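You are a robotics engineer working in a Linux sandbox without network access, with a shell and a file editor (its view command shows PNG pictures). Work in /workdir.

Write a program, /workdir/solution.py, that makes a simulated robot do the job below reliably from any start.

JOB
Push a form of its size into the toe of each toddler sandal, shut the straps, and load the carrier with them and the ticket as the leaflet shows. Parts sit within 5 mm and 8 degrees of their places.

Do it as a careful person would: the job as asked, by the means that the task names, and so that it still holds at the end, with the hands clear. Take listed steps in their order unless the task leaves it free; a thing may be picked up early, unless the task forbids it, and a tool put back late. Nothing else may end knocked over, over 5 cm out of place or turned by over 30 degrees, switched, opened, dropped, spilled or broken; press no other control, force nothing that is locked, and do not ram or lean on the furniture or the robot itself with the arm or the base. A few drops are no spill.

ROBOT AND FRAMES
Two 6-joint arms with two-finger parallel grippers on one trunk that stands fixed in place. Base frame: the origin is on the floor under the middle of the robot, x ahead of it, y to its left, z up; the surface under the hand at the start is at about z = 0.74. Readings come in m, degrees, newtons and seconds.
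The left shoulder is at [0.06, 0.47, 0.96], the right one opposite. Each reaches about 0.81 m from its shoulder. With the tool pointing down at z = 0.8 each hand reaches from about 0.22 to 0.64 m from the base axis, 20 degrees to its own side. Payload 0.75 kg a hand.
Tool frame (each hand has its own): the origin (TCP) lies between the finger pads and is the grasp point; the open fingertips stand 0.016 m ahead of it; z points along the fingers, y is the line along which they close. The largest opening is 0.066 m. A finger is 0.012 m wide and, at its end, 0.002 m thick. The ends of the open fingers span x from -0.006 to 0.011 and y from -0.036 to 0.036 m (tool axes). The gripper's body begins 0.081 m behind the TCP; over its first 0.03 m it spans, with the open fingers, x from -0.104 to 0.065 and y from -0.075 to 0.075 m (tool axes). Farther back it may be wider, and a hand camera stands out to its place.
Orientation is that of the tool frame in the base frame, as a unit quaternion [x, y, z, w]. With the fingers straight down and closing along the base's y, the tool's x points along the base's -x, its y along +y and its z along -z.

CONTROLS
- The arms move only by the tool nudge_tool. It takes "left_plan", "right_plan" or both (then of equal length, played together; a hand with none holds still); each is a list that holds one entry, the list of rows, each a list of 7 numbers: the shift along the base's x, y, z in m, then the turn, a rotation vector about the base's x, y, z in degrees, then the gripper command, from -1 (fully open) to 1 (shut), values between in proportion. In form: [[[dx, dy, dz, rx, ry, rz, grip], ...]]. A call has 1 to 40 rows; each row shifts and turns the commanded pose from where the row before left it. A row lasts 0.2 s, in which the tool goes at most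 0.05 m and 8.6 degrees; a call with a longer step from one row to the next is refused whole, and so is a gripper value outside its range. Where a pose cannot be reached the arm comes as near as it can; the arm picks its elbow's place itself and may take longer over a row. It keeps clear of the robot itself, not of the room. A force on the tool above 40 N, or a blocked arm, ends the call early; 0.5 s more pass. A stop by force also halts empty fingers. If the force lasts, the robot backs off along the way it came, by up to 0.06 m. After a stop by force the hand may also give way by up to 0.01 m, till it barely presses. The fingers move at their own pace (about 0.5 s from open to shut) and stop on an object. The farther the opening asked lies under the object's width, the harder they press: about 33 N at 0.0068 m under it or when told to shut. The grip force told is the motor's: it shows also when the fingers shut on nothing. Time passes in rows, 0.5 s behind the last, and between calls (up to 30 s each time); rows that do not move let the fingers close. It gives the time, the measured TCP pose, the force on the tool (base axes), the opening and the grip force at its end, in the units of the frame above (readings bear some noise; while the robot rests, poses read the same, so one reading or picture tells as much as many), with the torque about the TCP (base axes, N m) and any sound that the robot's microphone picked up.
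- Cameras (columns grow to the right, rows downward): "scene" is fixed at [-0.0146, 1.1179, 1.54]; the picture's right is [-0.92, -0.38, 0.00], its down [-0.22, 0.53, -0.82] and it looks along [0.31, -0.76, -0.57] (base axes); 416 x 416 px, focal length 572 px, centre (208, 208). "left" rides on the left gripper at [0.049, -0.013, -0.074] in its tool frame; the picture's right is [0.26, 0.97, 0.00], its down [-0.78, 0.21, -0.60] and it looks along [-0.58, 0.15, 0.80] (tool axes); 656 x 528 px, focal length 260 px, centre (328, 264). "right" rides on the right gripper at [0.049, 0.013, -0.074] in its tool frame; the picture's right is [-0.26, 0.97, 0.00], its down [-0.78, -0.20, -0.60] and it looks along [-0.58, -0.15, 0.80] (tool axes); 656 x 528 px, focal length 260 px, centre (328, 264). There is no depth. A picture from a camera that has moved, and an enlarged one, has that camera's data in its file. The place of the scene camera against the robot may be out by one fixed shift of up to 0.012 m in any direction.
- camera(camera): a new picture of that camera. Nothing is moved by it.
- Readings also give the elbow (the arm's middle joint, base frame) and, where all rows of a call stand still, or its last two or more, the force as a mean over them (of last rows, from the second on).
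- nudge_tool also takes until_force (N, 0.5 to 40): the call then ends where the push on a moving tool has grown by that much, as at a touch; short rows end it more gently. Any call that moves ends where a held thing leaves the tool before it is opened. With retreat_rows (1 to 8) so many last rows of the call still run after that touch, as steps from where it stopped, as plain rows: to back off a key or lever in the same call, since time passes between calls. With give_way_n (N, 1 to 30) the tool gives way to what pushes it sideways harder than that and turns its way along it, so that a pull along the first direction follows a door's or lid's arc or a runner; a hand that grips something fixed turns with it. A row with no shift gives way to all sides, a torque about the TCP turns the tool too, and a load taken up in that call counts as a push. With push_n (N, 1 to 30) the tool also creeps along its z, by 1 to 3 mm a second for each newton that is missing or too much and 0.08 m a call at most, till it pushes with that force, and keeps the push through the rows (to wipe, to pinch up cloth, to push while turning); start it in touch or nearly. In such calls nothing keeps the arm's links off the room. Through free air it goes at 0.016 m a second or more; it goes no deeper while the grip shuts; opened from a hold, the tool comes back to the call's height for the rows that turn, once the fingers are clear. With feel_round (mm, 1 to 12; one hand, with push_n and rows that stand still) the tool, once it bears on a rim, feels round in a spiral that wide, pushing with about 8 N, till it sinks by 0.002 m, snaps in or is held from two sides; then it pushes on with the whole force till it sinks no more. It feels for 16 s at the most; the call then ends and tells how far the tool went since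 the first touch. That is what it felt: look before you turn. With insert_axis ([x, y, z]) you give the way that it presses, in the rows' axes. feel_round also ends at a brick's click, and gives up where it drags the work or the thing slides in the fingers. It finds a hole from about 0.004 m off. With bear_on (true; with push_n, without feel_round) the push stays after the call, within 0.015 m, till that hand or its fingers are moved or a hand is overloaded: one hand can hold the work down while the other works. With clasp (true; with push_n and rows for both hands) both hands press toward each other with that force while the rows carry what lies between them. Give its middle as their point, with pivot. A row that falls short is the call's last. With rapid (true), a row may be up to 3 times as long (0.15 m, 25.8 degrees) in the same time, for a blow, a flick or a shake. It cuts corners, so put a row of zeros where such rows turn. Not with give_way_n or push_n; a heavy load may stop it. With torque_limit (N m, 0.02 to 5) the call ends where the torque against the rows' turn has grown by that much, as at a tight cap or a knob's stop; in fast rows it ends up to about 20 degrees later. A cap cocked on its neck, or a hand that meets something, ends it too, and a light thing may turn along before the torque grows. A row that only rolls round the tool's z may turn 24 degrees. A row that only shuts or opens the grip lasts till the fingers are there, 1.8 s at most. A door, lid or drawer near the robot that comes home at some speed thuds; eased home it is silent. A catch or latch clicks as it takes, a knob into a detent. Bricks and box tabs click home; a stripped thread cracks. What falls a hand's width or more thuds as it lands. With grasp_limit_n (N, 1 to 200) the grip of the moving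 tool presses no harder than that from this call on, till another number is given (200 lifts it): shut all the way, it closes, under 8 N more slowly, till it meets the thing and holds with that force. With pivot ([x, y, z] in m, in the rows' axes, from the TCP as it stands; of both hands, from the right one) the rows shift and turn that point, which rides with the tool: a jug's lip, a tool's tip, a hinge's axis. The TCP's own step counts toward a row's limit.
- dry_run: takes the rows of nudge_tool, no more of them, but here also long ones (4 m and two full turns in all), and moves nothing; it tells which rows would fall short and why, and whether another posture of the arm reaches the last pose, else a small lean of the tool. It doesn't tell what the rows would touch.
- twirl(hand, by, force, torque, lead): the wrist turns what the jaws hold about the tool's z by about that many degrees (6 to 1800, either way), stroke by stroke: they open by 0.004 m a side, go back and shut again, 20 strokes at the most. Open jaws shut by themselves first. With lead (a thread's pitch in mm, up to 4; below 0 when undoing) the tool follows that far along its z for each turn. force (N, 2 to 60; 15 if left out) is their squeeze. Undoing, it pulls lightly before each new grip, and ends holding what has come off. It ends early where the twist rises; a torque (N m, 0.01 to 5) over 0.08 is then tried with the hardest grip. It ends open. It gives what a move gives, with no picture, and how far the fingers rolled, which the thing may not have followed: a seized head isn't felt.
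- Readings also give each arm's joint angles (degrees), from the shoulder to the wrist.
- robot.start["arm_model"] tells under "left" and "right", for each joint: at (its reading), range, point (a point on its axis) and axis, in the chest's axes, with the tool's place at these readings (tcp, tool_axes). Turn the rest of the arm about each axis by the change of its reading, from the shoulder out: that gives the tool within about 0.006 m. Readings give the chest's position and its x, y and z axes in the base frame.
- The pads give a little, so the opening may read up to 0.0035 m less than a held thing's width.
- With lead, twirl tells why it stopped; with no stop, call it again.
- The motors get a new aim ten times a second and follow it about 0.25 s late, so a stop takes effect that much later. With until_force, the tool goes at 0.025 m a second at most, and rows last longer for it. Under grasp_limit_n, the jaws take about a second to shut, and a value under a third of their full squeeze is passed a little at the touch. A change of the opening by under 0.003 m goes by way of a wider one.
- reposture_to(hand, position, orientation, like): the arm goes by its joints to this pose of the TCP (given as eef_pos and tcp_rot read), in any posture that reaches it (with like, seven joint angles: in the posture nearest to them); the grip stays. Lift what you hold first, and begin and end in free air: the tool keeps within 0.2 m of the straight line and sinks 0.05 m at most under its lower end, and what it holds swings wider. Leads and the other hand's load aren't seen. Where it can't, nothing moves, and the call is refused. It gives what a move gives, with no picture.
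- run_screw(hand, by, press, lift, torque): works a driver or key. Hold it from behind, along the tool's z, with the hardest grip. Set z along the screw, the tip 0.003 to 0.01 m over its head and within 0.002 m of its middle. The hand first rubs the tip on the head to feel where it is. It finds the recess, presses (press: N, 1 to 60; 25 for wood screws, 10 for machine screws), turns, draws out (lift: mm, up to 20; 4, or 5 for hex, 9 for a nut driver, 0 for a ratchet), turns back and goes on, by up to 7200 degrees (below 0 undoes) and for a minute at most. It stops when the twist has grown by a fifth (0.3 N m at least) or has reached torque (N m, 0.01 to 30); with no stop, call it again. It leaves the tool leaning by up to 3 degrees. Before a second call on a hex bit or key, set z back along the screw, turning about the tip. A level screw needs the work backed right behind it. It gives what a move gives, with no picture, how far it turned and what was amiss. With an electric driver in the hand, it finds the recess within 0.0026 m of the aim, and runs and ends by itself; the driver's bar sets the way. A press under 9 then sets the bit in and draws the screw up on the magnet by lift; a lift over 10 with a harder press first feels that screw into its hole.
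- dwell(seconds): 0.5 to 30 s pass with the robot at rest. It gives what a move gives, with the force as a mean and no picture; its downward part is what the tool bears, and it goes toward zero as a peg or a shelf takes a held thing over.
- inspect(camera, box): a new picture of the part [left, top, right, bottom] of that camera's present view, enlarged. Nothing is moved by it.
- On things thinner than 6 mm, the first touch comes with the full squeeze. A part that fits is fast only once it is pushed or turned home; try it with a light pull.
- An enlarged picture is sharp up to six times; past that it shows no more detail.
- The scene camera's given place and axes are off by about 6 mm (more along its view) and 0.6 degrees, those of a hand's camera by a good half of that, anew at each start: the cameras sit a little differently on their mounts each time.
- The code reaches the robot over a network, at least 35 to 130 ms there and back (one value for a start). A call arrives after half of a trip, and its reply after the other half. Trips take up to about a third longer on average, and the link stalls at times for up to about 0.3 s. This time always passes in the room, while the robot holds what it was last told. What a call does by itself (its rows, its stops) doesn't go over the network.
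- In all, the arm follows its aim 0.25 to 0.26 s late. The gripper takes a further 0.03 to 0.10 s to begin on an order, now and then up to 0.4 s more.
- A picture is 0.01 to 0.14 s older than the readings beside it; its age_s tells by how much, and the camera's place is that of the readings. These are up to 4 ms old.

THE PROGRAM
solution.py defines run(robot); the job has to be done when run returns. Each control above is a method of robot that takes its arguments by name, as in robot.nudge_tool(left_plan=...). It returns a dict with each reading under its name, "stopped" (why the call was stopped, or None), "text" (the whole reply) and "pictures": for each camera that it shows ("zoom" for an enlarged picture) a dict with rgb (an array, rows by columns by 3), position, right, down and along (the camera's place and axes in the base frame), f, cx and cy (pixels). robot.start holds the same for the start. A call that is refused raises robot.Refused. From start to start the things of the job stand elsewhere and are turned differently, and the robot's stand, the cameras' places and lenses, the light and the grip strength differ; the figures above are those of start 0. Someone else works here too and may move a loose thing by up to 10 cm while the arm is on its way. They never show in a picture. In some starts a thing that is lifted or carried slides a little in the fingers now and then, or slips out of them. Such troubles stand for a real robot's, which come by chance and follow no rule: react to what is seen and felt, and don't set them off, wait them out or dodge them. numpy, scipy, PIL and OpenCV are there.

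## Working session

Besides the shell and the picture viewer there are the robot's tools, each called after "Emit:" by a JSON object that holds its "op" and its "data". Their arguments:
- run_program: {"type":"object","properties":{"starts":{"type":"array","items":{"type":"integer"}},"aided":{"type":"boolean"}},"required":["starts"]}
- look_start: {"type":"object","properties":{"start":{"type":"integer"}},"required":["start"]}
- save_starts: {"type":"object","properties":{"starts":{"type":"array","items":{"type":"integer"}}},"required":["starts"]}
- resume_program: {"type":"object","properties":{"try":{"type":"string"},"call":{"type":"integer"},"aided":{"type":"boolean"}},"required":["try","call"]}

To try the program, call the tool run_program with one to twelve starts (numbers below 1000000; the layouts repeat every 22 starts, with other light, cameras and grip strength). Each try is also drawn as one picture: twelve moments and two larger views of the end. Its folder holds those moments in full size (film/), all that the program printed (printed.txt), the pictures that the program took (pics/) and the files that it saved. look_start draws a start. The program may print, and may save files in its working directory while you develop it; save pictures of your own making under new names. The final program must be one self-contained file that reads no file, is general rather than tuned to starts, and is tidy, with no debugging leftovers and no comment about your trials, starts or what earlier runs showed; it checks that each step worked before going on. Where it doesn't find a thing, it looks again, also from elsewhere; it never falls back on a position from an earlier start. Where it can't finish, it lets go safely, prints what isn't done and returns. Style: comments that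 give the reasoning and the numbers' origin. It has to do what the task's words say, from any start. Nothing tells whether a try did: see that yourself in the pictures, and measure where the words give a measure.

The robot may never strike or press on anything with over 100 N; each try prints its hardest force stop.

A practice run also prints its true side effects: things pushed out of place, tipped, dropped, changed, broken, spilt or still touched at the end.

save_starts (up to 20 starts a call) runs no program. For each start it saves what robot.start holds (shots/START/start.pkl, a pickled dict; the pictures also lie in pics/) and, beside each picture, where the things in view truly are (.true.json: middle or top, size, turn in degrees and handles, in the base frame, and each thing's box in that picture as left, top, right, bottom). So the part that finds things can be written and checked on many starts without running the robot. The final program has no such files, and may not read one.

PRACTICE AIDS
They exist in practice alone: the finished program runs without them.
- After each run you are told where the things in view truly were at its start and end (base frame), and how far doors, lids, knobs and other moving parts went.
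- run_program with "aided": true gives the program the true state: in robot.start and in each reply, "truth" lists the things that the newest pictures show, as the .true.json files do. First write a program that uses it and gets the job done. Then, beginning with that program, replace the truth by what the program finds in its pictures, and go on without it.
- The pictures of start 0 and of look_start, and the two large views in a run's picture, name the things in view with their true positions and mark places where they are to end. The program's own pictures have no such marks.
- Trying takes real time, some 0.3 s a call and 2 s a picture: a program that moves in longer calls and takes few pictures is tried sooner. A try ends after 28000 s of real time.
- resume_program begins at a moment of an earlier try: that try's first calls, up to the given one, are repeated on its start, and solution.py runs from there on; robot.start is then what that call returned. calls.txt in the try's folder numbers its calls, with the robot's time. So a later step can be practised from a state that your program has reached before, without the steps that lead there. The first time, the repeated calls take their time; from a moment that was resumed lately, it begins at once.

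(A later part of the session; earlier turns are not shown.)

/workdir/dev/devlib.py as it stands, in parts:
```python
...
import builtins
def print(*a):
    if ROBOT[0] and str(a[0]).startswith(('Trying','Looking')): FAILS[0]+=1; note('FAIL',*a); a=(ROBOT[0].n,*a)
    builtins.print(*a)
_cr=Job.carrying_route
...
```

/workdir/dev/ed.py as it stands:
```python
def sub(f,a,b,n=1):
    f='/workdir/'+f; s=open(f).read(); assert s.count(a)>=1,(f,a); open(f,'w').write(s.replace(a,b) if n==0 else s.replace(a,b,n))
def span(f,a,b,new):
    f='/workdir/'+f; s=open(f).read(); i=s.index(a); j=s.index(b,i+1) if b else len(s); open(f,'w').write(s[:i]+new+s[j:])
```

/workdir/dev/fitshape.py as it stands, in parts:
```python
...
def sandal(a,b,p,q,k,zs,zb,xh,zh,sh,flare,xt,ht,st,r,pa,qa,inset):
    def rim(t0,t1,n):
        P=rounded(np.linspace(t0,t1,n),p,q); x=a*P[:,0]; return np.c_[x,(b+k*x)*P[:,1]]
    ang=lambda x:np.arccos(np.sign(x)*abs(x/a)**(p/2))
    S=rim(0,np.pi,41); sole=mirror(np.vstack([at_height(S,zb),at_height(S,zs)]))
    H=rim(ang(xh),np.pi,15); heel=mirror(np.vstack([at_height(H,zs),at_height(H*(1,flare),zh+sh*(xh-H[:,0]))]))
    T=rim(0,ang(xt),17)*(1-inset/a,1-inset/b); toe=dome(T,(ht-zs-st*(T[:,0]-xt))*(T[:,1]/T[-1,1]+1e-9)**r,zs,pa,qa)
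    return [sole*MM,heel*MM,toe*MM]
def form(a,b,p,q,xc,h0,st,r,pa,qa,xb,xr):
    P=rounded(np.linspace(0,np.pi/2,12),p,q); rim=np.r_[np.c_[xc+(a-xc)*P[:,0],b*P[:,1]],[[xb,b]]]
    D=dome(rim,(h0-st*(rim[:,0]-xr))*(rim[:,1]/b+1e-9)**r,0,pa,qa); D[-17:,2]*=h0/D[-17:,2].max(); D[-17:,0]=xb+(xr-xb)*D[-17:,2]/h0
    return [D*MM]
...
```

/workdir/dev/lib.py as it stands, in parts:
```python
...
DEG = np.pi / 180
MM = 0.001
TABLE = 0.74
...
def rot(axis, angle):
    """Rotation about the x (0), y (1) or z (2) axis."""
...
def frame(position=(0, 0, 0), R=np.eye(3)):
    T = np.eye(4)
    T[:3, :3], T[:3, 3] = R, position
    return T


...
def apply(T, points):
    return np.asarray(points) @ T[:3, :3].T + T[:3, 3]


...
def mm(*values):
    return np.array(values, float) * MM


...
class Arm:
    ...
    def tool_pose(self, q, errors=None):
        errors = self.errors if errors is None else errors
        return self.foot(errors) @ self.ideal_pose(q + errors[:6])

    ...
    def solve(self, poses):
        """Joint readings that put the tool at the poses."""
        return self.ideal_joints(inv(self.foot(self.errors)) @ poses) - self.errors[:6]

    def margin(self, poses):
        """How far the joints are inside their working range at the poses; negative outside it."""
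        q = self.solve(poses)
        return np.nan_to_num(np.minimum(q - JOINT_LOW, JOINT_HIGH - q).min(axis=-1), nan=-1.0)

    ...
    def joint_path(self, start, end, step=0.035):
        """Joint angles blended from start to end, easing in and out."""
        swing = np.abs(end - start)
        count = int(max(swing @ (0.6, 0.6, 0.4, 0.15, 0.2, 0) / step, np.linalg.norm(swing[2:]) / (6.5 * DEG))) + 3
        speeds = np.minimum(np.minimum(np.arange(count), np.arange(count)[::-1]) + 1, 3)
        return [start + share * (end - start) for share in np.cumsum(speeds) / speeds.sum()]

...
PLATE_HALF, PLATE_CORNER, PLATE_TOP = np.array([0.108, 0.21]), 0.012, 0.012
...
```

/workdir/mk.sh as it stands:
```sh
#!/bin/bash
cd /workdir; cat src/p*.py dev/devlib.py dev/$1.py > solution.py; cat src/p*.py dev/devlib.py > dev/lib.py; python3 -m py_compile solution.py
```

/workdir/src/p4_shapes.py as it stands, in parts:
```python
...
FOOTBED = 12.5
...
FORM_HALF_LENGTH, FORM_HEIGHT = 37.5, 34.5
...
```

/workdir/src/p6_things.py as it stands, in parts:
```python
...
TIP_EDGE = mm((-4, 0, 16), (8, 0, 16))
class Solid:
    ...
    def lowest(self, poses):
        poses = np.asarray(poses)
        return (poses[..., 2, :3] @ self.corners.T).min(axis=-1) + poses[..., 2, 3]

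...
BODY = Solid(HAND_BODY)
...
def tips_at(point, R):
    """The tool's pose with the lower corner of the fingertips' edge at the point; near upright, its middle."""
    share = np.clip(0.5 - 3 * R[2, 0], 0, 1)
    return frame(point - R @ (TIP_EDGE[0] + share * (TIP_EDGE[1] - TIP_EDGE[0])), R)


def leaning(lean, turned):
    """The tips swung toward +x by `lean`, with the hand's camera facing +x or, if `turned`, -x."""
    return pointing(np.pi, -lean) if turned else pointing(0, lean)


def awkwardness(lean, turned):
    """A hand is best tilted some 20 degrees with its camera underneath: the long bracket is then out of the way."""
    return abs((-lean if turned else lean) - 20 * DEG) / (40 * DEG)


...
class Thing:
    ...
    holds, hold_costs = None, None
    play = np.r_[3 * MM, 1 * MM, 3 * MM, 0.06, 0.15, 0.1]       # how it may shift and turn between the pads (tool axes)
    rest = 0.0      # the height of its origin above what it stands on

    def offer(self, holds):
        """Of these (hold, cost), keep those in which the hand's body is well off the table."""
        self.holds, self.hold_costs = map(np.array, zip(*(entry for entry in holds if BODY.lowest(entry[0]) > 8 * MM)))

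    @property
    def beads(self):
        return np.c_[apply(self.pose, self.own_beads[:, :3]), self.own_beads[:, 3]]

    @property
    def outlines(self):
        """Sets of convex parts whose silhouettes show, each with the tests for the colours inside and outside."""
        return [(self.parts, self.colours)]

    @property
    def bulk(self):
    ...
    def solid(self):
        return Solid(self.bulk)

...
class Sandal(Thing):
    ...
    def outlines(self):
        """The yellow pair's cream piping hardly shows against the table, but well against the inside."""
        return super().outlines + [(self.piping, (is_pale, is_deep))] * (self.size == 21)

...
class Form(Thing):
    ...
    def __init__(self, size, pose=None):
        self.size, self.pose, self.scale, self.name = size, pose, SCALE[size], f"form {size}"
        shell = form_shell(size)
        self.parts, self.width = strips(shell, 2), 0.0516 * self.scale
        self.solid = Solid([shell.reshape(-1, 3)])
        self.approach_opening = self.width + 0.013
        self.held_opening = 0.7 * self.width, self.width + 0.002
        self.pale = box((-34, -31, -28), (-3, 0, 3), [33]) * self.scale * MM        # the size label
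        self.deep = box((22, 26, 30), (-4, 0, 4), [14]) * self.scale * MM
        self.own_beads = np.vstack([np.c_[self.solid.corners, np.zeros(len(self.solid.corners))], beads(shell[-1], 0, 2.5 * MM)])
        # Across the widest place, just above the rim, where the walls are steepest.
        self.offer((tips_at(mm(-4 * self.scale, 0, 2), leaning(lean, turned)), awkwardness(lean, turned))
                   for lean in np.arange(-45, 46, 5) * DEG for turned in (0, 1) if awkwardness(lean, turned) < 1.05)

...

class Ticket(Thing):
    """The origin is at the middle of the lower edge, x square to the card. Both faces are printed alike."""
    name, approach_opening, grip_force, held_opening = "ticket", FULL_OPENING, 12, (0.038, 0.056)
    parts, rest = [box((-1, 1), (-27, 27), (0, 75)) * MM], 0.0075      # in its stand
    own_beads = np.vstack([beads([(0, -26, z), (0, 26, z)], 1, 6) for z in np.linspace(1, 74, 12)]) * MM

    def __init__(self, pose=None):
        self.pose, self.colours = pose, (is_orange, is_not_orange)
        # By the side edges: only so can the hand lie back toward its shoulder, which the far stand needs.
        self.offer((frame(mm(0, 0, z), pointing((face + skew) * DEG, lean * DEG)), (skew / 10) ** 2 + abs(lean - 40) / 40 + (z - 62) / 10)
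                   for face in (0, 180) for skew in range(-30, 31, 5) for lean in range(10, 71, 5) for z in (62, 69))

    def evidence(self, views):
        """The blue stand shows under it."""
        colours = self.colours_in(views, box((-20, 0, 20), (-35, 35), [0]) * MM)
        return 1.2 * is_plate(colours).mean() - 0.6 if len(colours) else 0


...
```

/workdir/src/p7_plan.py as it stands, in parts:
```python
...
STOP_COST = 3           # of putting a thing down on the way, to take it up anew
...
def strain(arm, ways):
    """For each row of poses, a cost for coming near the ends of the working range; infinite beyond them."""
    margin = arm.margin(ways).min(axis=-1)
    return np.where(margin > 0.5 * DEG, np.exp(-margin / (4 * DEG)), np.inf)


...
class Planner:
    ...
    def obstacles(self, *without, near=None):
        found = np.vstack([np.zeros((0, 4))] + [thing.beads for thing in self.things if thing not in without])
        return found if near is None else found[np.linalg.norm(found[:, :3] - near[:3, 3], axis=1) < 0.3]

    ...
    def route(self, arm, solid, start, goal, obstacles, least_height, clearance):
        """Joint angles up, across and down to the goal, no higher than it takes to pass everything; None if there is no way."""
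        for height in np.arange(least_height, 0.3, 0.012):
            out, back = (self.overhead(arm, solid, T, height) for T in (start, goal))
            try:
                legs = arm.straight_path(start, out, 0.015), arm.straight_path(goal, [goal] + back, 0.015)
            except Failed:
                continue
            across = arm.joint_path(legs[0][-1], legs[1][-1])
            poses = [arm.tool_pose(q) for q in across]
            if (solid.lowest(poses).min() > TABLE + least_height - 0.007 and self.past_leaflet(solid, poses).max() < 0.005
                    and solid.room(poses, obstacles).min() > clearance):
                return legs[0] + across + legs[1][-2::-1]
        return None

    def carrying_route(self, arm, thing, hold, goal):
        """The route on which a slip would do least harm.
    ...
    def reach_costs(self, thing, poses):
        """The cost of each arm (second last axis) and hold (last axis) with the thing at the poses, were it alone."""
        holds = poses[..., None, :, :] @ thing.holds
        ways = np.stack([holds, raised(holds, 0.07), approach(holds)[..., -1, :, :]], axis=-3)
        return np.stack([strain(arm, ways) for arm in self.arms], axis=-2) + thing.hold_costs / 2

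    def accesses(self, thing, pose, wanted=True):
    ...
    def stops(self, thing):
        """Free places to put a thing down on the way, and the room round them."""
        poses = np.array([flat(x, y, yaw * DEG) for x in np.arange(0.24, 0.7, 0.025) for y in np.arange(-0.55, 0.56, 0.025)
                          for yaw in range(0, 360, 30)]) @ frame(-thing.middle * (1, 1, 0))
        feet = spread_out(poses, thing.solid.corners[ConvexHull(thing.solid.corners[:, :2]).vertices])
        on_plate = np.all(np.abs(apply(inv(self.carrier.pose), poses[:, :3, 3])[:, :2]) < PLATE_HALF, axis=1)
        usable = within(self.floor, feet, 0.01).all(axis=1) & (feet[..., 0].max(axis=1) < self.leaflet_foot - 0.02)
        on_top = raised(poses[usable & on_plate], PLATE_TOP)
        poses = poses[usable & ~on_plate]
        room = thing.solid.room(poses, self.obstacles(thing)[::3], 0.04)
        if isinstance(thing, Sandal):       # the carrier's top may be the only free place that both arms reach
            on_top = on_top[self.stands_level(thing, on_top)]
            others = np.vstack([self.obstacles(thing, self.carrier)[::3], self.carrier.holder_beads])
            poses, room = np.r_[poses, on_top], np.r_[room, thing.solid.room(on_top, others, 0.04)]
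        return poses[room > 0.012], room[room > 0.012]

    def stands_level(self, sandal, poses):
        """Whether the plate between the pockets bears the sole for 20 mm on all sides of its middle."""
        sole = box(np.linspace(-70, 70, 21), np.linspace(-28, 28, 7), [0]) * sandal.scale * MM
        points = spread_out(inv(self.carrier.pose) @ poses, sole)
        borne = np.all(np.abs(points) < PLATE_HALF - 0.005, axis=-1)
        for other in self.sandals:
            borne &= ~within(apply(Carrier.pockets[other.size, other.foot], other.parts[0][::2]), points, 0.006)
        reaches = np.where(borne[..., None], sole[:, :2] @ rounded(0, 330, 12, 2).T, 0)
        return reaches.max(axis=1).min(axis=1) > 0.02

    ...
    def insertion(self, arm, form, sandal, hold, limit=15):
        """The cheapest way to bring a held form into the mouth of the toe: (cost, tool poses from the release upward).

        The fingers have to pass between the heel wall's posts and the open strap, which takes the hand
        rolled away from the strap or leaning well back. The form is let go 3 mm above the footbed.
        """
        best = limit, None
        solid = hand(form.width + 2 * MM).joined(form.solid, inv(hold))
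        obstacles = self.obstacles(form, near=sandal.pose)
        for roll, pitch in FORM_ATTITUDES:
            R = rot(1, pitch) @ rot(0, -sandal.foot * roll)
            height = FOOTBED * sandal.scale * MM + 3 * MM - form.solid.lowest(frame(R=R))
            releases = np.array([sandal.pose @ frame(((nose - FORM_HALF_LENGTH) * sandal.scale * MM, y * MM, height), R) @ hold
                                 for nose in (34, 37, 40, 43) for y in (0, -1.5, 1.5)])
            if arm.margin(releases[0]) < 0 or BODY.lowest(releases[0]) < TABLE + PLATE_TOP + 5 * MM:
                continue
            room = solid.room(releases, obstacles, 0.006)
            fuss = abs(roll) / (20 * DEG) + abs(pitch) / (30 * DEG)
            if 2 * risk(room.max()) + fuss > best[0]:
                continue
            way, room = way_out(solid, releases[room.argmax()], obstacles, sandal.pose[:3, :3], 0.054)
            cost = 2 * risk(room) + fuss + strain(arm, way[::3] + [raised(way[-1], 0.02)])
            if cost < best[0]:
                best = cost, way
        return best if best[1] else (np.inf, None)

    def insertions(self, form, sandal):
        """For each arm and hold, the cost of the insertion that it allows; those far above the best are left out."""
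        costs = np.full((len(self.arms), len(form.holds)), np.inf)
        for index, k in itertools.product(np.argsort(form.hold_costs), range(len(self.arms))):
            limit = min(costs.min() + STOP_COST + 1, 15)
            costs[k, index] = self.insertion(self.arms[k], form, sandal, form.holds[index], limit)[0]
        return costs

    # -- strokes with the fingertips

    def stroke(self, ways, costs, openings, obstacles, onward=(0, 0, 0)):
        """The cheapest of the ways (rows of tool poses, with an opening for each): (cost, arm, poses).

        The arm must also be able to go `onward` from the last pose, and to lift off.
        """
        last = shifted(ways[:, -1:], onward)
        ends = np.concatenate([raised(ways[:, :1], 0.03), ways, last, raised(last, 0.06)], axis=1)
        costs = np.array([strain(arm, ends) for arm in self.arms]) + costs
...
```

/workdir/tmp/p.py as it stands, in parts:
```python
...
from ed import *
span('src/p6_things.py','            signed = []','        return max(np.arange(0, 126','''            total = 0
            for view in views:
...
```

View /workdir/tmp/m.png

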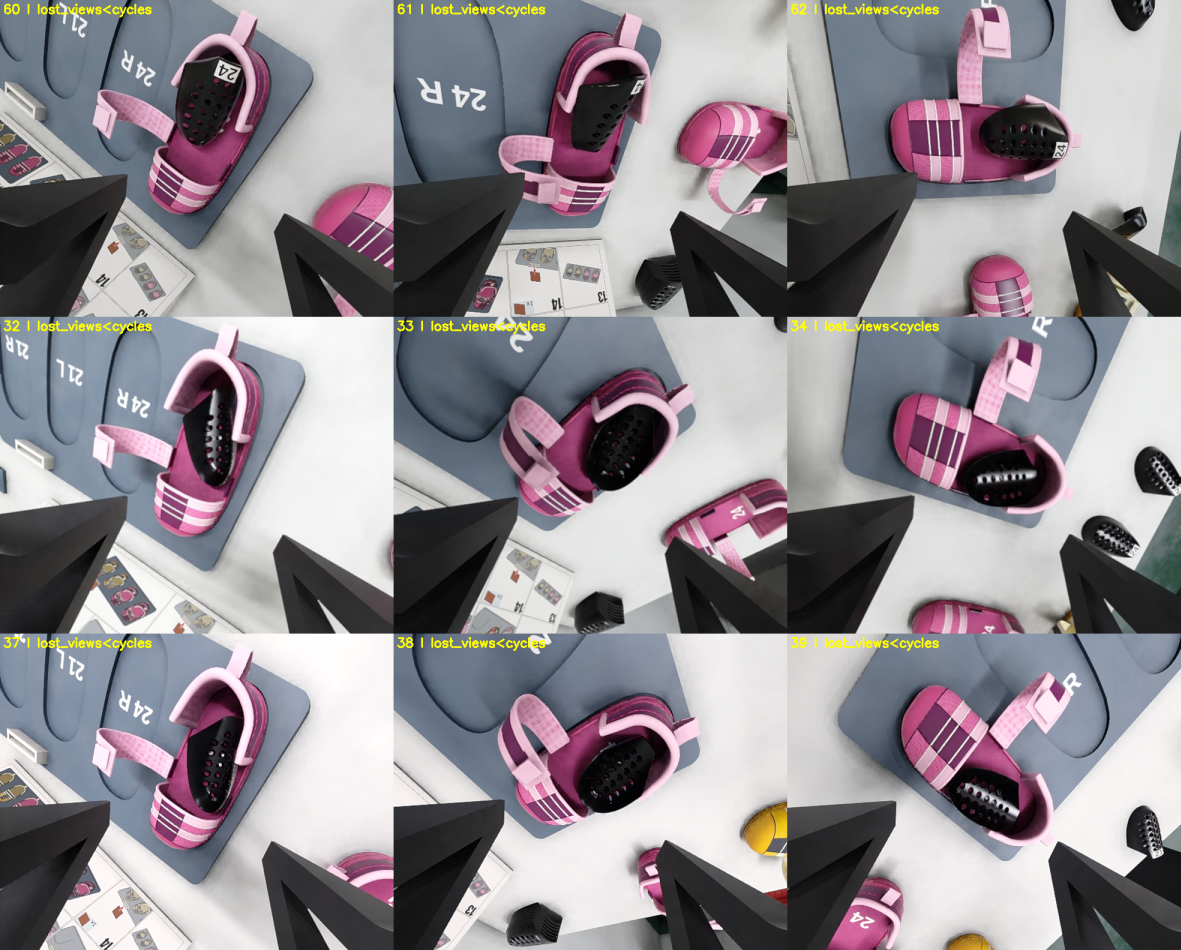

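```bash
cd /workdir; cat src/p4_shapes.py | sed -n '1,200p'; sed -n '/^def outline/,$p' src/p5_fit.py; sed -n '/^class View/,$p' src/p3_view.py; grep -n "^def \|^[A-Z_]* *=" src/p1_geometry.py src/p3_view.py | cut -c1-170
```

```text
# ---------------------------------------------------------------- shapes

# Things are modelled as unions of convex parts. The numbers (mm) were fitted to outlines in
# calibrated close-ups of size 24; size 21 is the same shape, scaled by the ratio of the lengths.
SCALE = {24: 1.0, 21: 0.895}
FOOTBED = 12.5
BALL = unit(np.array([p for p in itertools.product((-1.0, 0.0, 1.0), repeat=3) if any(p)]))


def rounded(first, last, count, *fullness):
    """An arc of the unit circle, squared off the more the farther `fullness` is above 2."""
    angles = np.linspace(first, last, count) * DEG
    arc = np.c_[np.cos(angles), np.sin(angles)]
    return np.sign(arc) * np.abs(arc) ** (2 / np.array(fullness))


def mirrored(points):
    return np.vstack([points, points[::-1] * (1, -1, 1)])


def dome(rim, heights, arch, base):
    """Copies of an arch, stood on the points (x, half width) of a rim."""
    return np.array([(x, width * y, base + height * z) for (x, width), height in zip(rim, heights) for y, z in arch])


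def box(x, y, z):
    return np.array(list(itertools.product(x, y, z)), float)


# The padded edge of the heel wall, from its front end to the middle of the back.
COLLAR = CubicSpline(range(-3, 4), [(-35.5, 33.4, 46.2), (-58.3, 27.2, 45.3), (-70.5, 17.8, 48.1), (-75.7, 0, 54.6),
                                    (-70.5, -17.8, 48.1), (-58.3, -27.2, 45.3), (-35.5, -33.4, 46.2)])
VAMP_EDGE = 23.6


def sandal_parts(size, foot):
    """Sole, toe cap and three pieces of the heel wall. x points to the toe; foot is 1 for left and -1 for right."""
    rim = np.r_[rounded(0, 90, 15, 3.2, 2.7) * (61.5, 36.2), rounded(95, 180, 15, 2.7, 2.85) * (101.3, 36.2)] + (19.9, 0)
    sole = mirrored(np.vstack([at_height(rim, 0.6), at_height(rim, 13.6)]))
    cap = rounded(0, 90, 12, 3.2, 2.7)
    heights = (36.8 - 11.2 * cap[:, 0]) * cap[:, 1] ** 0.7
    toe = dome(cap * (57.2, 35.5) + (VAMP_EDGE, 0), heights, rounded(0, 180, 13, 3.65, 2.2), 13.6)
    top = COLLAR(np.linspace(-3, 3, 13))
    bottom = at_height(top * (1.113, 0.98, 1) + (4.1, 0, 0), 16.6)
    heel = [(np.r_[top[k:k + 5], bottom[k:k + 5]][:, None] + 3 * BALL).reshape(-1, 3) for k in (0, 4, 8)]
    for part in sole, toe:      # the toe is drawn toward the inner side
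        part[:, 1] -= foot * 4.8 * np.clip((part[:, 0] - 19) / 62.4, 0, 1) ** 2.35
    return [part * SCALE[size] * MM for part in (sole, toe, *heel)]


# The strap is a stiff band on a hinge at the sandal's inner side; its line is given across the sandal, as it stands open.
HINGE, STRAP_OPEN, STRAP_EDGES = np.array([36.0, 21.0]), 95 * DEG, (-2.0, 19.5)
STRAP_LINE = np.array([(36, 21), (52, 21), (68, 27), (79, 42), (82, 58), (77, 75), (62, 88), (45, 89)])
STRAP_TAB = (42, 97)


def strap_points(size, foot, angle, line=STRAP_LINE):
    """Points of the strap's middle line, with the strap open by this angle."""
    across = (line - HINGE) @ rot(2, STRAP_OPEN - angle)[:2, :2].T + HINGE
    return np.c_[np.full(len(line), np.mean(STRAP_EDGES)), across * (-foot, 1)] * SCALE[size] * MM


def strap_parts(size, foot, angle):
    line = strap_points(size, foot, angle)
    edges = box(np.subtract(STRAP_EDGES, np.mean(STRAP_EDGES)) * SCALE[size], (-1, 1), (-1, 1)) * MM
    return [(line[k:k + 2, None] + edges).reshape(-1, 3) for k in range(len(line) - 1)]


FORM_HALF_LENGTH, FORM_HEIGHT = 37.5, 34.5


def strips(shell, width):
    """A shell, given as arches one behind the other, cut lengthwise into convex parts."""
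    return [shell[:, k:k + width + 1].reshape(-1, 3) for k in range(0, shell.shape[1] - 1, width)]


def form_shell(size):
    """x points to the form's nose; its open rear, 2.4 mm thick, leans back to the lip."""
    nose = rounded(0, 90, 12, 2.2)
    arch = np.array([(1, 0), (0.61, 0.65), (0.48, 0.85), (0.31, 0.96), (0, 1)])
    arch = np.r_[arch, arch[-2::-1] * (-1, 1)]
    front = dome(nose * (43.5, 25.6) - (6, 0), (29.4 - 6.6 * nose[:, 0]) * nose[:, 1] ** 0.62, arch, 0)
    rear = np.c_[-20.4 - 17.1 * arch[:, 1], arch * (25.6, FORM_HEIGHT)]
    return np.vstack([front, rear * (1, 0.91, 0.93), rear]).reshape(-1, len(arch), 3) * SCALE[size] * MM


FORM_LABEL = np.array([(x, y, z - 0.022 * y * y) for x, z in [(-36.3, 34.5), (-26.6, 33)] for y in (-8, -4, 0, 4, 8)])


# A finger's cross-section (mm, tool axes) by the height above the TCP, measured in side views:
# height, least x, greatest x, inner face and outer face from half the opening.
FINGER = np.array([(-16, -4, 8, 0, 2), (0, -10, 11, 1.4, 8.5), (20, -19, 16, 3, 19.5), (30, -23, 19, 4, 25),
                   (45, -30, 27, 5, 27), (70, -30, 27, 5, 27)], float)


def finger_parts(opening):
    points = np.vstack([box((x0, x1), (inner, outer), [-h]) for h, x0, x1, inner, outer in FINGER]) * MM
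    return [(points + (0, opening / 2, 0)) * (1, side, 1) for side in (1, -1)]
def outline(view, parts, spacing):
    """Points on the silhouette of a union of convex parts, their pixels and the outward normals."""
    points, normals = [], []
    for part in parts:
        pixels = view.project(part).astype(np.float32)
        corners = cv2.convexHull(pixels, returnPoints=False)[:, 0]
        following = np.roll(corners, -1)
        sides = pixels[following] - pixels[corners]
        ends = np.r_[0, np.cumsum(np.linalg.norm(sides, axis=1).clip(max=1000))]     # sides may run far out of the picture
        at = np.arange(spacing / 2, ends[-1], spacing)
        k = np.searchsorted(ends, at) - 1
        share = ((at - ends[k]) / (ends[k + 1] - ends[k]))[:, None]
        points.append((1 - share) * part[corners[k]] + share * part[following[k]])
        normals.append(unit(sides[k])[:, ::-1] * (1, -1))
    points, normals = np.vstack(points), np.vstack(normals)
    pixels = view.project(points)
    free = lookup(covered(view, parts), pixels + 3 * normals) == 0
    return points[free], pixels[free], normals[free]


ON_TABLE = np.array([0.03, 0.03, 1e-5, 1e-5, 1e-5, 0.5])


def fit_outline(views, thing, reaches, freedom=ON_TABLE, about=None, hiding=()):
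    """Move a thing's shape until its outlines lie on the edges in the views.

    reaches: how far (mm) to search in each round.
    freedom: how far the thing may be off along and round the axes of the frame `about` (its own by default).
    hiding: convex parts of other things that may cover it.
    Returns the pose, the share of the visible outline that fits, and that outline's length.
    """
    pose, about = thing.pose, thing.pose if about is None else about
    masks = [view.fingers | covered(view, hiding, grow=int(view.focal / 100)) for view in views]
    x = np.zeros(6)
    for reach in reaches:
        motion = about @ small_motion(x) @ inv(about)
        rows, visible = [], 0
        for (view, mask), (parts, colours) in itertools.product(zip(views, masks), thing.outlines):
            placed = [apply(motion @ pose, part) for part in parts]
            pixel = np.linalg.norm(view.pose[:3, 3] - (motion @ pose)[:3, 3]) / view.focal
            points, pixels, normals = outline(view, placed, max(2 * MM / pixel, 2))
            seen = lookup(mask, pixels) == 0
            if not seen.any():
                continue
            visible += seen.sum()
            points, pixels, normals = points[seen], pixels[seen], normals[seen]
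            offsets, found = find_edges(view, pixels, normals, max(reach * MM / pixel, 1.5), *colours)
            # An edge and the camera span a plane, in which the shape's point should lie.
            edges = (pixels + offsets[:, None] * normals - view.centre)[found] / view.focal
            planes = unit(np.c_[normals[found], -np.sum(edges * normals[found], axis=1)]) @ view.pose[:3, :3].T
            noise = np.hypot(0.4 * MM, 0.4 * pixel)       # the shapes' error, and the edges'
            rows.append(np.c_[apply(inv(motion @ about), points[found]), planes @ about[:3, :3],
                              planes @ (view.pose[:3, 3] - about[:3, 3]), np.full(len(planes), noise)])
        rows = np.vstack(rows + [np.zeros((0, 8))])
        if len(rows) < 8:
            return pose, 0.0, 0.0
        points, planes, levels, noise = rows[:, :3], rows[:, 3:6], rows[:, 6], rows[:, 7]
        for _ in range(5):
            turned = points @ exp_rot(x[3:]).T
            misfit = np.sum((turned + x[:3]) * planes, axis=1) - levels
            # Neighbouring points err alike, so that about ten of them count as one.
            weights = 0.1 / (noise ** 2 + (0.15 * reach * MM) ** 2) / (1 + (misfit / (noise + 0.15 * reach * MM)) ** 2)
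            slopes = np.c_[planes, np.cross(turned, planes)]
            x = x - np.linalg.solve(slopes.T * weights @ slopes + np.diag(freedom ** -2.0),
                                    slopes.T @ (weights * misfit) + x / freedom ** 2)
    share = np.sum(np.abs(misfit) < 2.5 * noise) / visible
    return about @ small_motion(x) @ inv(about) @ pose, share, visible * 2 * MM


def pinkness(colours):
    return (colours[..., 0] - colours[..., 1]) / (brightness(colours) + 0.1)


def is_pink(colours):
    return (pinkness(colours) > 0.08) & (colours[..., 2] > colours[..., 1])


def is_yellow(colours):
    return (blueness(colours) < -0.08) & (colours[..., 1] - colours[..., 2] > 0.6 * (colours[..., 0] - colours[..., 1]))


def is_orange(colours):
    return (pinkness(colours) > 0.16) & (colours[..., 2] - colours[..., 1] < 0.1 * (colours[..., 0] - colours[..., 1])) & ~is_yellow(colours)


def is_pale(colours):
    return colours.min(axis=-1) > 0.5


def is_deep(colours):
    return colours.min(axis=-1) < 0.5


def is_black(colours, most=0.36):
    return (brightness(colours) < most) & (np.ptp(colours, axis=-1) < 0.075)


def is_glossy_black(colours):
    return is_black(colours, 0.6)


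def is_not_black(colours):
    return ~is_black(colours, 0.4)


def is_grey(colours):
    return (brightness(colours) > 0.25) & (np.abs(blueness(colours)) < 0.12) & (np.abs(pinkness(colours)) < 0.08)


def is_not_orange(colours):
    return ~is_orange(colours)


def is_ground(colours):
    """Table or plate, also in shadow."""
    return (brightness(colours) > 0.1) & (pinkness(colours) < 0.06) & (blueness(colours) > -0.06)


SANDAL_COLOUR = {24: is_pink, 21: is_yellow}
class View:
    """A hand camera's picture, balanced so that the table is (1, 1, 1), with the joint angles it was taken at."""

    def __init__(self, arm, picture, wide):
        self.arm, self.opening = arm, arm.opening
        self.joints = arm.ideal_joints(stated_camera_pose(picture) @ inv(arm.mount))
        self.focal, self.centre = picture["f"], np.array([picture["cx"], picture["cy"]])
        rgb = picture["rgb"].astype(np.float32)
        if wide:
            arm.whites.append(table_colour(rgb))
        self.image = rgb / np.median(arm.whites, axis=0).astype(np.float32)
        self.size = np.array(rgb.shape[1::-1])
        self.pose = arm.camera_pose(self.joints)
        self.tool = arm.tool_pose(self.joints)
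        self.fingers = finger_mask(self)

    def project(self, points, pose=None):
        local = apply(inv(self.pose if pose is None else pose), points)
        return local[..., :2] / np.maximum(local[..., 2:], 0.005) * self.focal + self.centre

    def colours_at(self, points):
        """The colours where the points would show; those outside the picture or behind the fingers are left out."""
        pixels = self.project(points)
        at = pixels[lookup(self.fingers, pixels) == 0].astype(int)
        return self.image[at[:, 1], at[:, 0]]

    def on_plane(self, pixels, z):
        """Where the rays through the pixels meet the level plane at height z."""
        rays = np.c_[(pixels - self.centre) / self.focal, np.ones(len(pixels))] @ self.pose[:3, :3].T
        return self.pose[:3, 3] + rays * (z - self.pose[2, 3]) / np.minimum(rays[:, 2:], -1e-3)


def table_colour(rgb):
    """The typical colour of the bright, nearly grey pixels."""
    pixels = rgb[::4, ::4].reshape(-1, 3)
    level = pixels.mean(axis=1)
    greyish = np.ptp(pixels, axis=1) < 0.22 * level
    if greyish.sum() < 50:
        return np.float32([190, 190, 190])
    return np.median(pixels[greyish & (level >= 0.75 * np.percentile(level[greyish], 97))], axis=0)


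def sample(image, pixels):
    """Bilinear values at a two-dimensional array of pixel positions; NaN outside the picture."""
    at = pixels.astype(np.float32) - 0.5
    return cv2.remap(image, at[..., 0], at[..., 1], cv2.INTER_LINEAR,
                     borderMode=cv2.BORDER_CONSTANT, borderValue=(np.nan,) * 4)


def blueness(image):
    return (image[..., 2] - image[..., 0]) / (image.mean(axis=-1) + 0.1)


def find_edges(view, pixels, normals, reach, inside, outside):
    """Along each normal, the strongest change of colour with `inside` colour before and `outside` colour after it.

    Returns the offsets in pixels and which of them were found.
    """
    steps = np.arange(-round(reach) - 3.5, round(reach) + 3.6, 0.5)
    colours = sample(view.image, pixels[:, None] + steps[:, None] * normals[:, None])
    change = colours[:, 9:-5] - colours[:, 5:-9]
    # Changes of hue count more than those of brightness, which shadows cause too.
    strength = np.sqrt(np.sum(change ** 2, axis=-1) + 12 * np.var(change, axis=-1))
    score = np.nan_to_num(strength * (inside(colours[:, :-14]) & outside(colours[:, 14:])))
    best = np.clip(score.argmax(axis=1), 1, score.shape[1] - 2)
    before, peak, after = (strength[np.arange(len(best)), best + k] for k in (-1, 0, 1))
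    offsets = steps[7:-7][best] + 0.25 * np.clip((before - after) / np.minimum(before - 2 * peak + after, -1e-6), -2, 2)
    found = (score.max(axis=1) > 0.1) & (peak >= before) & (peak >= after) & np.isfinite(offsets)
    return offsets, found


# ---------------------------------------------------------------- the carrier

# The carrier's frame: origin on the table under its middle, x toward the toes, y toward pocket 24 L.
PLATE_HALF, PLATE_CORNER, PLATE_TOP = np.array([0.108, 0.21]), 0.012, 0.012


def plate_outline():
    quarter = np.linspace(0, np.pi / 2, 8)
    arcs = [(PLATE_HALF - PLATE_CORNER) * sign + PLATE_CORNER * np.c_[np.cos(quarter + k * np.pi / 2),
                                                                      np.sin(quarter + k * np.pi / 2)]
            for k, sign in enumerate([(1, 1), (-1, 1), (-1, -1), (1, -1)])]
    points = resample(np.vstack(arcs), 0.005)
    along = unit(np.roll(points, -1, axis=0) - np.roll(points, 1, axis=0))
    return at_height(points, 0), at_height(along, 0), at_height(along[:, ::-1] * (1, -1), 0)


def is_plate(colours):
    return (blueness(colours) > 0.14) & (colours[..., 1] > colours[..., 0])


def is_table(colours):
    level = colours.mean(axis=-1)
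    return (level > 0.55) & (np.ptp(colours, axis=-1) < 0.16 * level)


def brightness(colours):
    return colours.mean(axis=-1)


def rough_carrier_pose(view):
    """The carrier from the largest blue patch; None unless all of it is in the picture."""
    smooth = cv2.GaussianBlur(view.image, (0, 0), 1.2)
    blue = (is_plate(smooth) & (brightness(smooth) > 0.22)).astype(np.uint8)
    outlines, _ = cv2.findContours(cv2.morphologyEx(blue, cv2.MORPH_OPEN, np.ones((5, 5), np.uint8)),
                                   cv2.RETR_EXTERNAL, cv2.CHAIN_APPROX_NONE)
    if not outlines:
        return None
    outline = view.on_plane(max(outlines, key=cv2.contourArea)[:, 0] + 0.5, TABLE + PLATE_TOP)
    (x, y), sides, angle = cv2.minAreaRect(outline[:, :2].astype(np.float32))
    # Before calibration the camera's tilt can stretch the plate by about a fifth.
    if np.abs(np.sort(sides) / (2 * PLATE_HALF) - 1).max() > 0.25:
        return None
    return flat(x, y, (angle + (90 if sides[0] > sides[1] else 0)) * DEG)


def fit_plate(view, carrier, reaches):
    """The camera's pose in the carrier's frame, from the plate's outline.

    Returns that pose and a matrix that turns an error of it into standard deviations,
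    or None if too little of the outline fits.
    """
    base, along, outward = plate_outline()
    guess = inv(carrier) @ view.pose
    x = np.zeros(6)
    for reach in reaches:
        camera = guess @ small_motion(x)
        # Where the plate's side faces the camera, the silhouette is its lower edge.
        hidden = np.sum((camera[:3, 3] - base) * outward, axis=1) < 0
        points = at_height(base, PLATE_TOP * hidden)
        pixels = view.project(points, camera)
        normals = unit(view.project(points + MM * along, camera) - pixels)[:, ::-1] * (1, -1)
        normals *= np.sign(np.sum(normals * (view.project(points + MM * outward, camera) - pixels), axis=1))[:, None]
        offsets, found = find_edges(view, pixels, normals, reach, is_plate, is_table)
        if found.sum() < 40:
            return None
        points, normals, edges = points[found], normals[found], (pixels + offsets[:, None] * normals)[found]

        def misfit(x):
            off = np.sum((view.project(points, guess @ small_motion(x)) - edges) * normals, axis=1)
            return np.r_[off, x * reach / 6 / np.repeat([0.03, 0.1], 3)]

        fit = least_squares(misfit, x, loss="cauchy", f_scale=reach / 6, x_scale=0.01)
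        x = fit.x
    good = np.abs(fit.fun[:-6]) < 0.7
    if good.sum() < 40 or good.mean() < 0.7:
        return None
    # Neighbouring edge points err alike, so each counts as 0.5 px; the arm model itself is good to 0.2 mm and 0.06 degrees.
    spread = 0.5 ** 2 * np.linalg.inv(fit.jac.T @ fit.jac) + np.diag(np.repeat([0.2 * MM, 0.06 * DEG], 3) ** 2)
    return guess @ small_motion(x), np.linalg.inv(np.linalg.cholesky(spread))


def adjust(arms, sightings, carriers):
    """Solve for both arms' errors and the carrier's places so that all sightings of it agree.

    A sighting is (arm, joint angles, index into carriers, camera pose in the carrier's frame, weight).
    Updates arms and carriers in place and returns each sighting's misfit in standard deviations.
    """
    count = len(ERROR_SIZES)

    def unpack(x):
        errors = {arm: x[k * count:(k + 1) * count] * ERROR_SIZES for k, arm in enumerate(arms)}
        return errors, [flat(*place) for place in x[len(arms) * count:].reshape(-1, 3) * 0.01]

    def misfits(x):
        errors, places = unpack(x)
        rows = []
        for arm, joints, index, seen, weight in sightings:
            off = inv(places[index] @ seen) @ arm.camera_pose(joints, errors[arm])
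            rows.append(weight @ np.r_[off[:3, 3], cv2.Rodrigues(off[:3, :3])[0][:, 0]])
        return np.array(rows)

    start = np.r_[np.concatenate([arm.errors / ERROR_SIZES for arm in arms]),
                  np.ravel([(T[0, 3], T[1, 3], yaw_of(T)) for T in carriers]) / 0.01]
    x = least_squares(lambda x: np.r_[misfits(x).ravel(), x[:len(arms) * count]], start, method="lm").x
    errors, carriers[:] = unpack(x)
    for arm in arms:
        arm.errors = errors[arm]
    return np.linalg.norm(misfits(x), axis=1) / np.sqrt(6)
src/p1_geometry.py:14:DEG = np.pi / 180
src/p1_geometry.py:15:MM = 0.001
src/p1_geometry.py:16:TABLE = 0.74
src/p1_geometry.py:25:def rot(axis, angle):
src/p1_geometry.py:34:def exp_rot(vector):
src/p1_geometry.py:38:def log_rot(R):
src/p1_geometry.py:42:def frame(position=(0, 0, 0), R=np.eye(3)):
src/p1_geometry.py:48:def small_motion(x):
src/p1_geometry.py:53:def flat(x, y, yaw, z=TABLE):
src/p1_geometry.py:58:HALF_TURN = frame(R=rot(2, np.pi))
src/p1_geometry.py:61:def inv(T):
src/p1_geometry.py:65:def apply(T, points):
src/p1_geometry.py:69:def shifted(T, shift):
src/p1_geometry.py:74:def raised(T, height):
src/p1_geometry.py:78:def backed(T, distance):
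src/p1_geometry.py:83:def mm(*values):
src/p1_geometry.py:87:def yaw_of(T):
src/p1_geometry.py:91:def tilt_of(T):
src/p1_geometry.py:95:def wrap(angle):
src/p1_geometry.py:99:def gap(A, B):
src/p1_geometry.py:105:def difference(A, B):
src/p1_geometry.py:110:def between(A, B, share):
src/p1_geometry.py:115:def unit(v):
src/p1_geometry.py:119:def pointing(heading, lean=0.0, side=0.0):
src/p1_geometry.py:127:def resample(points, step, closed=True):
src/p1_geometry.py:136:def at_height(points, z):
src/p3_view.py:5:def stated_camera_pose(picture):
src/p3_view.py:42:def table_colour(rgb):
src/p3_view.py:52:def sample(image, pixels):
src/p3_view.py:59:def blueness(image):
src/p3_view.py:63:def find_edges(view, pixels, normals, reach, inside, outside):
src/p3_view.py:87:def plate_outline():
src/p3_view.py:97:def is_plate(colours):
src/p3_view.py:101:def is_table(colours):
src/p3_view.py:106:def brightness(colours):
src/p3_view.py:110:def rough_carrier_pose(view):
src/p3_view.py:126:def fit_plate(view, carrier, reaches):
src/p3_view.py:162:def adjust(arms, sightings, carriers):
```

```bash
cd /workdir; python3 - <<'E'
import sys; sys.path.insert(0,'dev')
from ed import *
f='src/p6_things.py'
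span(f,'        # Across the widest place, just above the rim','    @property\n    def outlines(self):\n        return [(self.parts, (is_glossy','''        # Across the widest place. On the table the tips end just above the rim, on walls that slope by 27 degrees,
        # and friction alone keeps the form in. Propped up, it lets them reach past the rim, which is a firm hold.
        leans = [(lean, turned) for lean in np.arange(-45, 46, 5) * DEG for turned in (0, 1) if awkwardness(lean, turned) < 1.05]
        self.offer((tips_at(mm(-4 * self.scale, 0, z), leaning(*lean)), awkwardness(*lean)) for z in (2, -4.5) for lean in leans)

''')
sub(f,'''class Ticket(Thing):''','''def is_firm(hold):
    return apply(hold, TIP_EDGE)[:, 2].min() < 0


class Ticket(Thing):''')
f='src/p7_plan.py'
sub(f,'''        return np.stack([strain(arm, ways) for arm in self.arms], axis=-2) + thing.hold_costs / 2
''','''        clear = (BODY.lowest(holds) > TABLE + 8 * MM) & ((holds[..., 2, :3] @ TIP_EDGE.T).min(axis=-1) + holds[..., 2, 3] > TABLE)
        return np.stack([np.where(clear, strain(arm, ways), np.inf) for arm in self.arms], axis=-2) + thing.hold_costs / 2
''')
sub(f,'''            poses, room = np.r_[poses, on_top], np.r_[room, thing.solid.room(on_top, others, 0.04)]
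        return''','''            poses, room = np.r_[poses, on_top], np.r_[room, thing.solid.room(on_top, others, 0.04)]
        else:
            props = self.props(thing)
            others = np.vstack([self.obstacles(thing, self.carrier)[::3], self.carrier.holder_beads])
            poses, room = np.r_[poses, props], np.r_[room, thing.solid.room(props, others, 0.04)]
        return''')
sub(f,'''    def stands_level(''','''    def props(self, form):
        """Poses in which a form leans with its nose on the edge of the plate; its widest place is then 6 mm off the table."""
        edge = 12 * MM * form.scale
        leant = frame((0, 0, PLATE_TOP), rot(1, -np.arcsin(PLATE_TOP / (edge + FORM_FOOT * form.scale * MM)))) @ frame((-edge, 0, 0))
        return np.array([self.carrier.pose @ frame(R=rot(2, k * np.pi / 2)) @ frame((-PLATE_HALF[k % 2], along, 0)) @ leant
                         for k in range(4) for along in np.linspace(-1, 1, 25) * (PLATE_HALF[1 - k % 2] - 0.04)])

    def stands_level(''')
sub(f,'''            across = arm.joint_path(legs[0][-1], legs[1][-1])
            poses = [arm.tool_pose(q) for q in across]
''','''            across = arm.joint_path(legs[0][-1], legs[1][-1])
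            poses = np.array([arm.tool_pose(q) for q in across])
            # A blend of joint angles rises or dips on the way; where the arm allows, it is levelled.
            levelled, heights = poses.copy(), solid.lowest(poses)
            levelled[:, 2, 3] += np.linspace(heights[0], heights[-1], len(poses)) - heights
            if arm.margin(levelled).min() > 0:
                across, poses = list(arm.solve(levelled)), levelled
''')
sub(f,'''            height = FOOTBED * sandal.scale * MM + 3 * MM - form.solid.lowest(frame(R=R))
''','''            height = FOOTBED * sandal.scale * MM + 3 * MM - solid.lowest(frame(R=R) @ hold)
''')
sub(f,'''            fuss = abs(roll) / (20 * DEG) + abs(pitch) / (30 * DEG)
''','''            fuss = abs(roll) / (20 * DEG) + abs(pitch) / (30 * DEG)
''')
span(f,'        for index, k in itertools.product(np.argsort(form.hold_costs)','\n    # -- strokes with','''        for index, k in itertools.product(np.argsort(form.hold_costs), range(len(self.arms))):
            if is_firm(form.holds[index]):
                limit = min(costs.min() + STOP_COST + 1, 15)
                costs[k, index] = self.insertion(self.arms[k], form, sandal, form.holds[index], limit)[0]
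        return costs
''')
f='src/p4_shapes.py'
sub(f,'FORM_HALF_LENGTH, FORM_HEIGHT = 37.5, 34.5','FORM_HALF_LENGTH, FORM_HEIGHT, FORM_FOOT = 37.5, 34.5, 20.4     # its rim ends FORM_FOOT behind its middle')
sub(f,'np.c_[-20.4 - 17.1 * arch[:, 1], arch','np.c_[-FORM_FOOT - (FORM_HALF_LENGTH - FORM_FOOT) * arch[:, 1], arch')
E
./mk.sh e12; cat dev/pl1.py
```

```text
import sys; sys.path.insert(0,'/workdir/dev'); sys.path.insert(0,'/workdir')
from lib import *
import json,glob,time
class Rb: pass
def mkarm(name,st=8):
    r=Rb(); r.start=pickle.load(open(f'/workdir/shots/{st%22}/start.pkl','rb')); return Arm(r,name)
def layout(st):
    th={}
    for f in glob.glob(f'/workdir/shots/{st}/pics/*.true.json'):
        for t in json.load(open(f))['things']: th[(t['name'],tuple(t['centre']))]=t
    out={}
    for (n,_),t in sorted(th.items()):
        if 'yaw' not in t: continue
        T=flat(t['centre'][0],t['centre'][1],(t['yaw']+90)*DEG)
        if 'toddler sandal' in n and 'strap' not in n: T=T@frame(pos(7*(1 if 'pink' in n else .895),0,0))
        out.setdefault(n,[]).append(T)
    return out
def world(st):
    Y=layout(st); P=Planner([mkarm('left',st),mkarm('right',st)]); P.carrier.pose=Y['sandal carrier'][0]
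    for s in P.sandals: s.pose=Y[f"{'pink' if s.size==24 else 'yellow'} {'left' if s.foot>0 else 'right'} toddler sandal"][0]
    for f,T in zip(P.forms,Y['large toe form']+Y['small toe form']): f.pose=T
    P.stand.pose=Y['lot ticket'][0]; P.ticket.pose=raised(P.stand.pose,.0075)
    P.leaflet_foot=P.carrier.beads[:,0].max()+.015
    P.floor=np.vstack([t.beads[:,:2] for t in [P.carrier]+P.sandals+P.forms if t.pose is not None])
    return P
def carry(P,th,goals):
    out=''
    for _ in range(3):
        c,arm,hold,stop=P.transfer(th,goals); out+=' %s%.1f'%(arm.name[0],c)
        if stop is None: return out
        out+='>(%.2f %.2f%s)'%(stop[0,3],stop[1,3],'c'*int(stop[2,3]>.745)); th.pose=stop
    return out+'!!'
def shift(P,f,easy):
    d=P.best_shift(f,easy)
    if d is None: return np.zeros(3)
    P.move_carrier(P.carrier.pose@frame(d)); return d
if __name__=='__main__':
  for st in map(int,sys.argv[1:]):
    P=world(st); tot=0; t=time.time()
    for s in P.sandals:
        c0=P.seating_cost(s); d=shift(P,lambda:P.seating_cost(s)+min(P.stuffing_cost(s),15),6) if c0>3 else np.zeros(3); tot+=d; line='%2d %s %4.1f'%(st,s.name[7:],c0)
        if d.any(): line+=' SHIFT%s->%.1f'%((d[:2]*1e3).round(),P.seating_cost(s))
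        line+=carry(P,s,P.accesses(s,P.carrier.place_of(s))); s.pose=P.carrier.place_of(s); P.load.append(s)
        c0=P.stuffing_cost(s); d=shift(P,lambda:P.stuffing_cost(s),6.5); tot+=d
        if d.any(): line+=' | %.1f SHIFT%s'%(c0,(d[:2]*1e3).round())
        F=[f for f in P.forms if f.size==s.size and f not in P.load and f.pose is not None] or [Form(s.size,flat(.33,0,0))]; G=P.insertions(F[0],s)
        f=min(F,key=lambda f:P.transfer(f,G)[0]); line+=' | ins%.1f'%G.min()+carry(P,f,G)
        f.pose=s.pose@frame(mm(-9,0,FOOTBED*s.scale)); P.load.append(f); line+=' push%.1f'%P.form_stroke(s,f)[0]
        f.pose=s.form_home; line+=' strap%.1f'%P.strap_stroke(s)[0]; s.strap=0
        print(line,flush=True)
    c0=P.ticket_plan()[0]; d=shift(P,lambda:P.ticket_plan()[0],4); tot+=d
    print('%2d ticket %.1f shift %s -> %.1f; total %s back %.1f  %.0fs'%(st,c0,(d[:2]*1e3).round(),P.ticket_plan()[0],(tot[:2]*1e3).round(),P.carrier_stroke(-tot)[0] if abs(tot[1])>.001 else 0,time.time()-t),flush=True)
```

```bash
cd /workdir; export OMP_NUM_THREADS=1; sed -i "s/out+='>(%.2f %.2f%s)'%(stop\[0,3\],stop\[1,3\],'c'\*int(stop\[2,3\]>.745))/out+='>(%.2f %.2f%s)'%(stop[0,3],stop[1,3],'p' if tilt_of(stop)>.1 else 'c'*int(stop[2,3]>.745))/; s/out+=' %s%.1f'%(arm.name\[0\],c)/out+=' %s%.1f'%(arm.name[0],c)+('L%d%s'%(round(np.arctan2(hold[0,2],-hold[2,2])\/DEG),'t'*int(hold[0,0]>0)) if isinstance(th,Form) else '')/" dev/pl1.py; (python3 dev/pl1.py 0 1 2 3 > tmp/a.txt 2>&1 &  python3 dev/pl1.py 5 7 20 9 > tmp/b.txt 2>&1; wait); cat tmp/a.txt tmp/b.txt | grep -v ticket | sed 's/^\(.......\)[^|]*|/\1|/'
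```

```text
Traceback (most recent call last):
  File "/workdir/dev/pl1.py", line 50, in <module>
    print(line,flush=True)
    ~~~~~^^^^^^^^^^^^^^^^^
TypeError: print() got an unexpected keyword argument 'flush'
Traceback (most recent call last):
  File "/workdir/dev/pl1.py", line 50, in <module>
    print(line,flush=True)
    ~~~~~^^^^^^^^^^^^^^^^^
TypeError: print() got an unexpected keyword argument 'flush'
```

```bash
cd /workdir; export OMP_NUM_THREADS=1; sed -i 's/^def print(\*a):/def print(*a,**k):/; s/    builtins.print(\*a)/    builtins.print(*a,**k)/' dev/devlib.py; ./mk.sh e12; (python3 dev/pl1.py 0 1 2 3 > tmp/a.txt 2>&1 &  python3 dev/pl1.py 5 7 20 9 > tmp/b.txt 2>&1; wait); cat tmp/a.txt tmp/b.txt | grep -v ticket | sed 's/^\(.......\)[^|]*|/\1|/'
```

```text
 0 24 L| ins4.2 l8.2L20>(0.43 0.16p) l4.8L20 push1.8 strap0.0
 0 24 R| ins5.5 l9.4L20>(0.43 -0.01p) l6.1L20 push1.8 strap0.1
 0 21 L| 12.4 SHIFT[ 0. 25.] | ins6.8 r11.7L20>(0.44 -0.03p) l8.3L20 push3.2 strap0.7
 0 21 R| ins6.8 l12.9L-15t>(0.44 -0.00p) r8.2L20 push3.2 strap0.7
 1 24 L| ins4.2 r8.4L20>(0.47 0.00p) l4.9L20 push1.7 strap0.3
 1 24 R| inf SHIFT[ 0. 75.] | ins8.5 linfL-45t push2.2 strap0.2
 1 21 L| 16.2 SHIFT[ 6. 25.] | ins7.2 r12.5L20>(0.48 -0.02p) l9.1L20 push5.9 strap0.9
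 1 21 R| 18.6 SHIFT[  0. -75.] | ins6.9 l13.2L20>(0.47 0.04p) r8.8L20 push3.2 strap0.6
 2 24 L| ins4.2 l8.8L20>(0.41 0.04p) l4.8L20 push1.7 strap0.4
 2 24 R| ins5.5 r9.3L20>(0.43 -0.13p) r5.9L20 push3.3 strap0.5
 2 21 L| ins7.2 r12.2L-20t>(0.49 -0.28p) r8.6L20 push2.5 strap0.0
 2 21 R| ins6.6 r12.5L-10t>(0.43 -0.18p) r7.8L5 push2.5 strap0.0
 3 24 L| ins4.8 r9.0L-15t>(0.41 -0.08p) r5.3L20 push3.7 strap0.2
 3 24 R| 7388.3 SHIFT[12. 50.] | ins8.5 r13.3L25>(0.40 -0.15p) r8.9L-25t push7.0 strap0.1
 3 21 L| inf SHIFT[  0. -25.] | ins11.4 linfL-45t push5.6 strap0.0
 3 21 R| ins6.8 r13.2L20>(0.39 0.07p) l9.1L10t push2.5 strap0.0
 5 24 L| ins4.3 r8.3L20>(0.46 -0.02p) l5.0L20 push1.8 strap0.4
 5 24 R| inf SHIFT[-12.  50.] | ins9.5 linfL-45t push2.5 strap0.3
 5 21 L| ins9.4 r15.1L20>(0.44 -0.06p) l11.6L15 push8.4 strap0.7
 5 21 R| ins6.7 l12.4L20>(0.45 -0.03p) r8.0L20 push2.6 strap0.6
 7 24 L| ins4.2 l8.1L-20t>(0.42 0.06p) l4.8L20 push1.8 strap0.0
 7 24 R| 10.5 SHIFT[ 0. 50.] | ins4.6 l9.0L-20t>(0.42 0.06p) l5.2L15 push1.7 strap0.0
 7 21 L| ins6.8 r11.6L20>(0.41 -0.04p) l8.2L20 push3.2 strap0.6
 7 21 R| ins6.6 l12.5L20>(0.41 -0.01p) r7.9L5 push2.4 strap0.5
20 24 L| ins4.4 l8.3L20>(0.34 0.02p) r5.0L20 push1.8 strap0.0
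20 24 R| 12.6 SHIFT[   0. -100.] | ins4.2 l8.4L20>(0.48 0.34p) l4.8L20 push2.6 strap0.2
20 21 L| ins6.7 l11.6L20>(0.34 0.13p) l8.1L20 push2.5 strap0.0
20 21 R| ins6.8 l12.9L-20t>(0.34 0.13p) l9.1L10t push2.3 strap0.0
 9 24 L| ins4.2 l8.4L15>(0.43 0.01p) l4.9L15 push1.7 strap0.5
 9 24 R| 13.1 SHIFT[  0. -50.] | ins4.4 r8.4L-20t>(0.44 -0.15p) r5.1L15 push2.4 strap0.7
 9 21 L| ins7.0 r11.9L-20t>(0.45 -0.25p) r8.4L20 push2.4 strap0.0
 9 21 R| ins6.6 r11.9L20>(0.44 -0.01p) r7.8L5 push3.1 strap0.0
```

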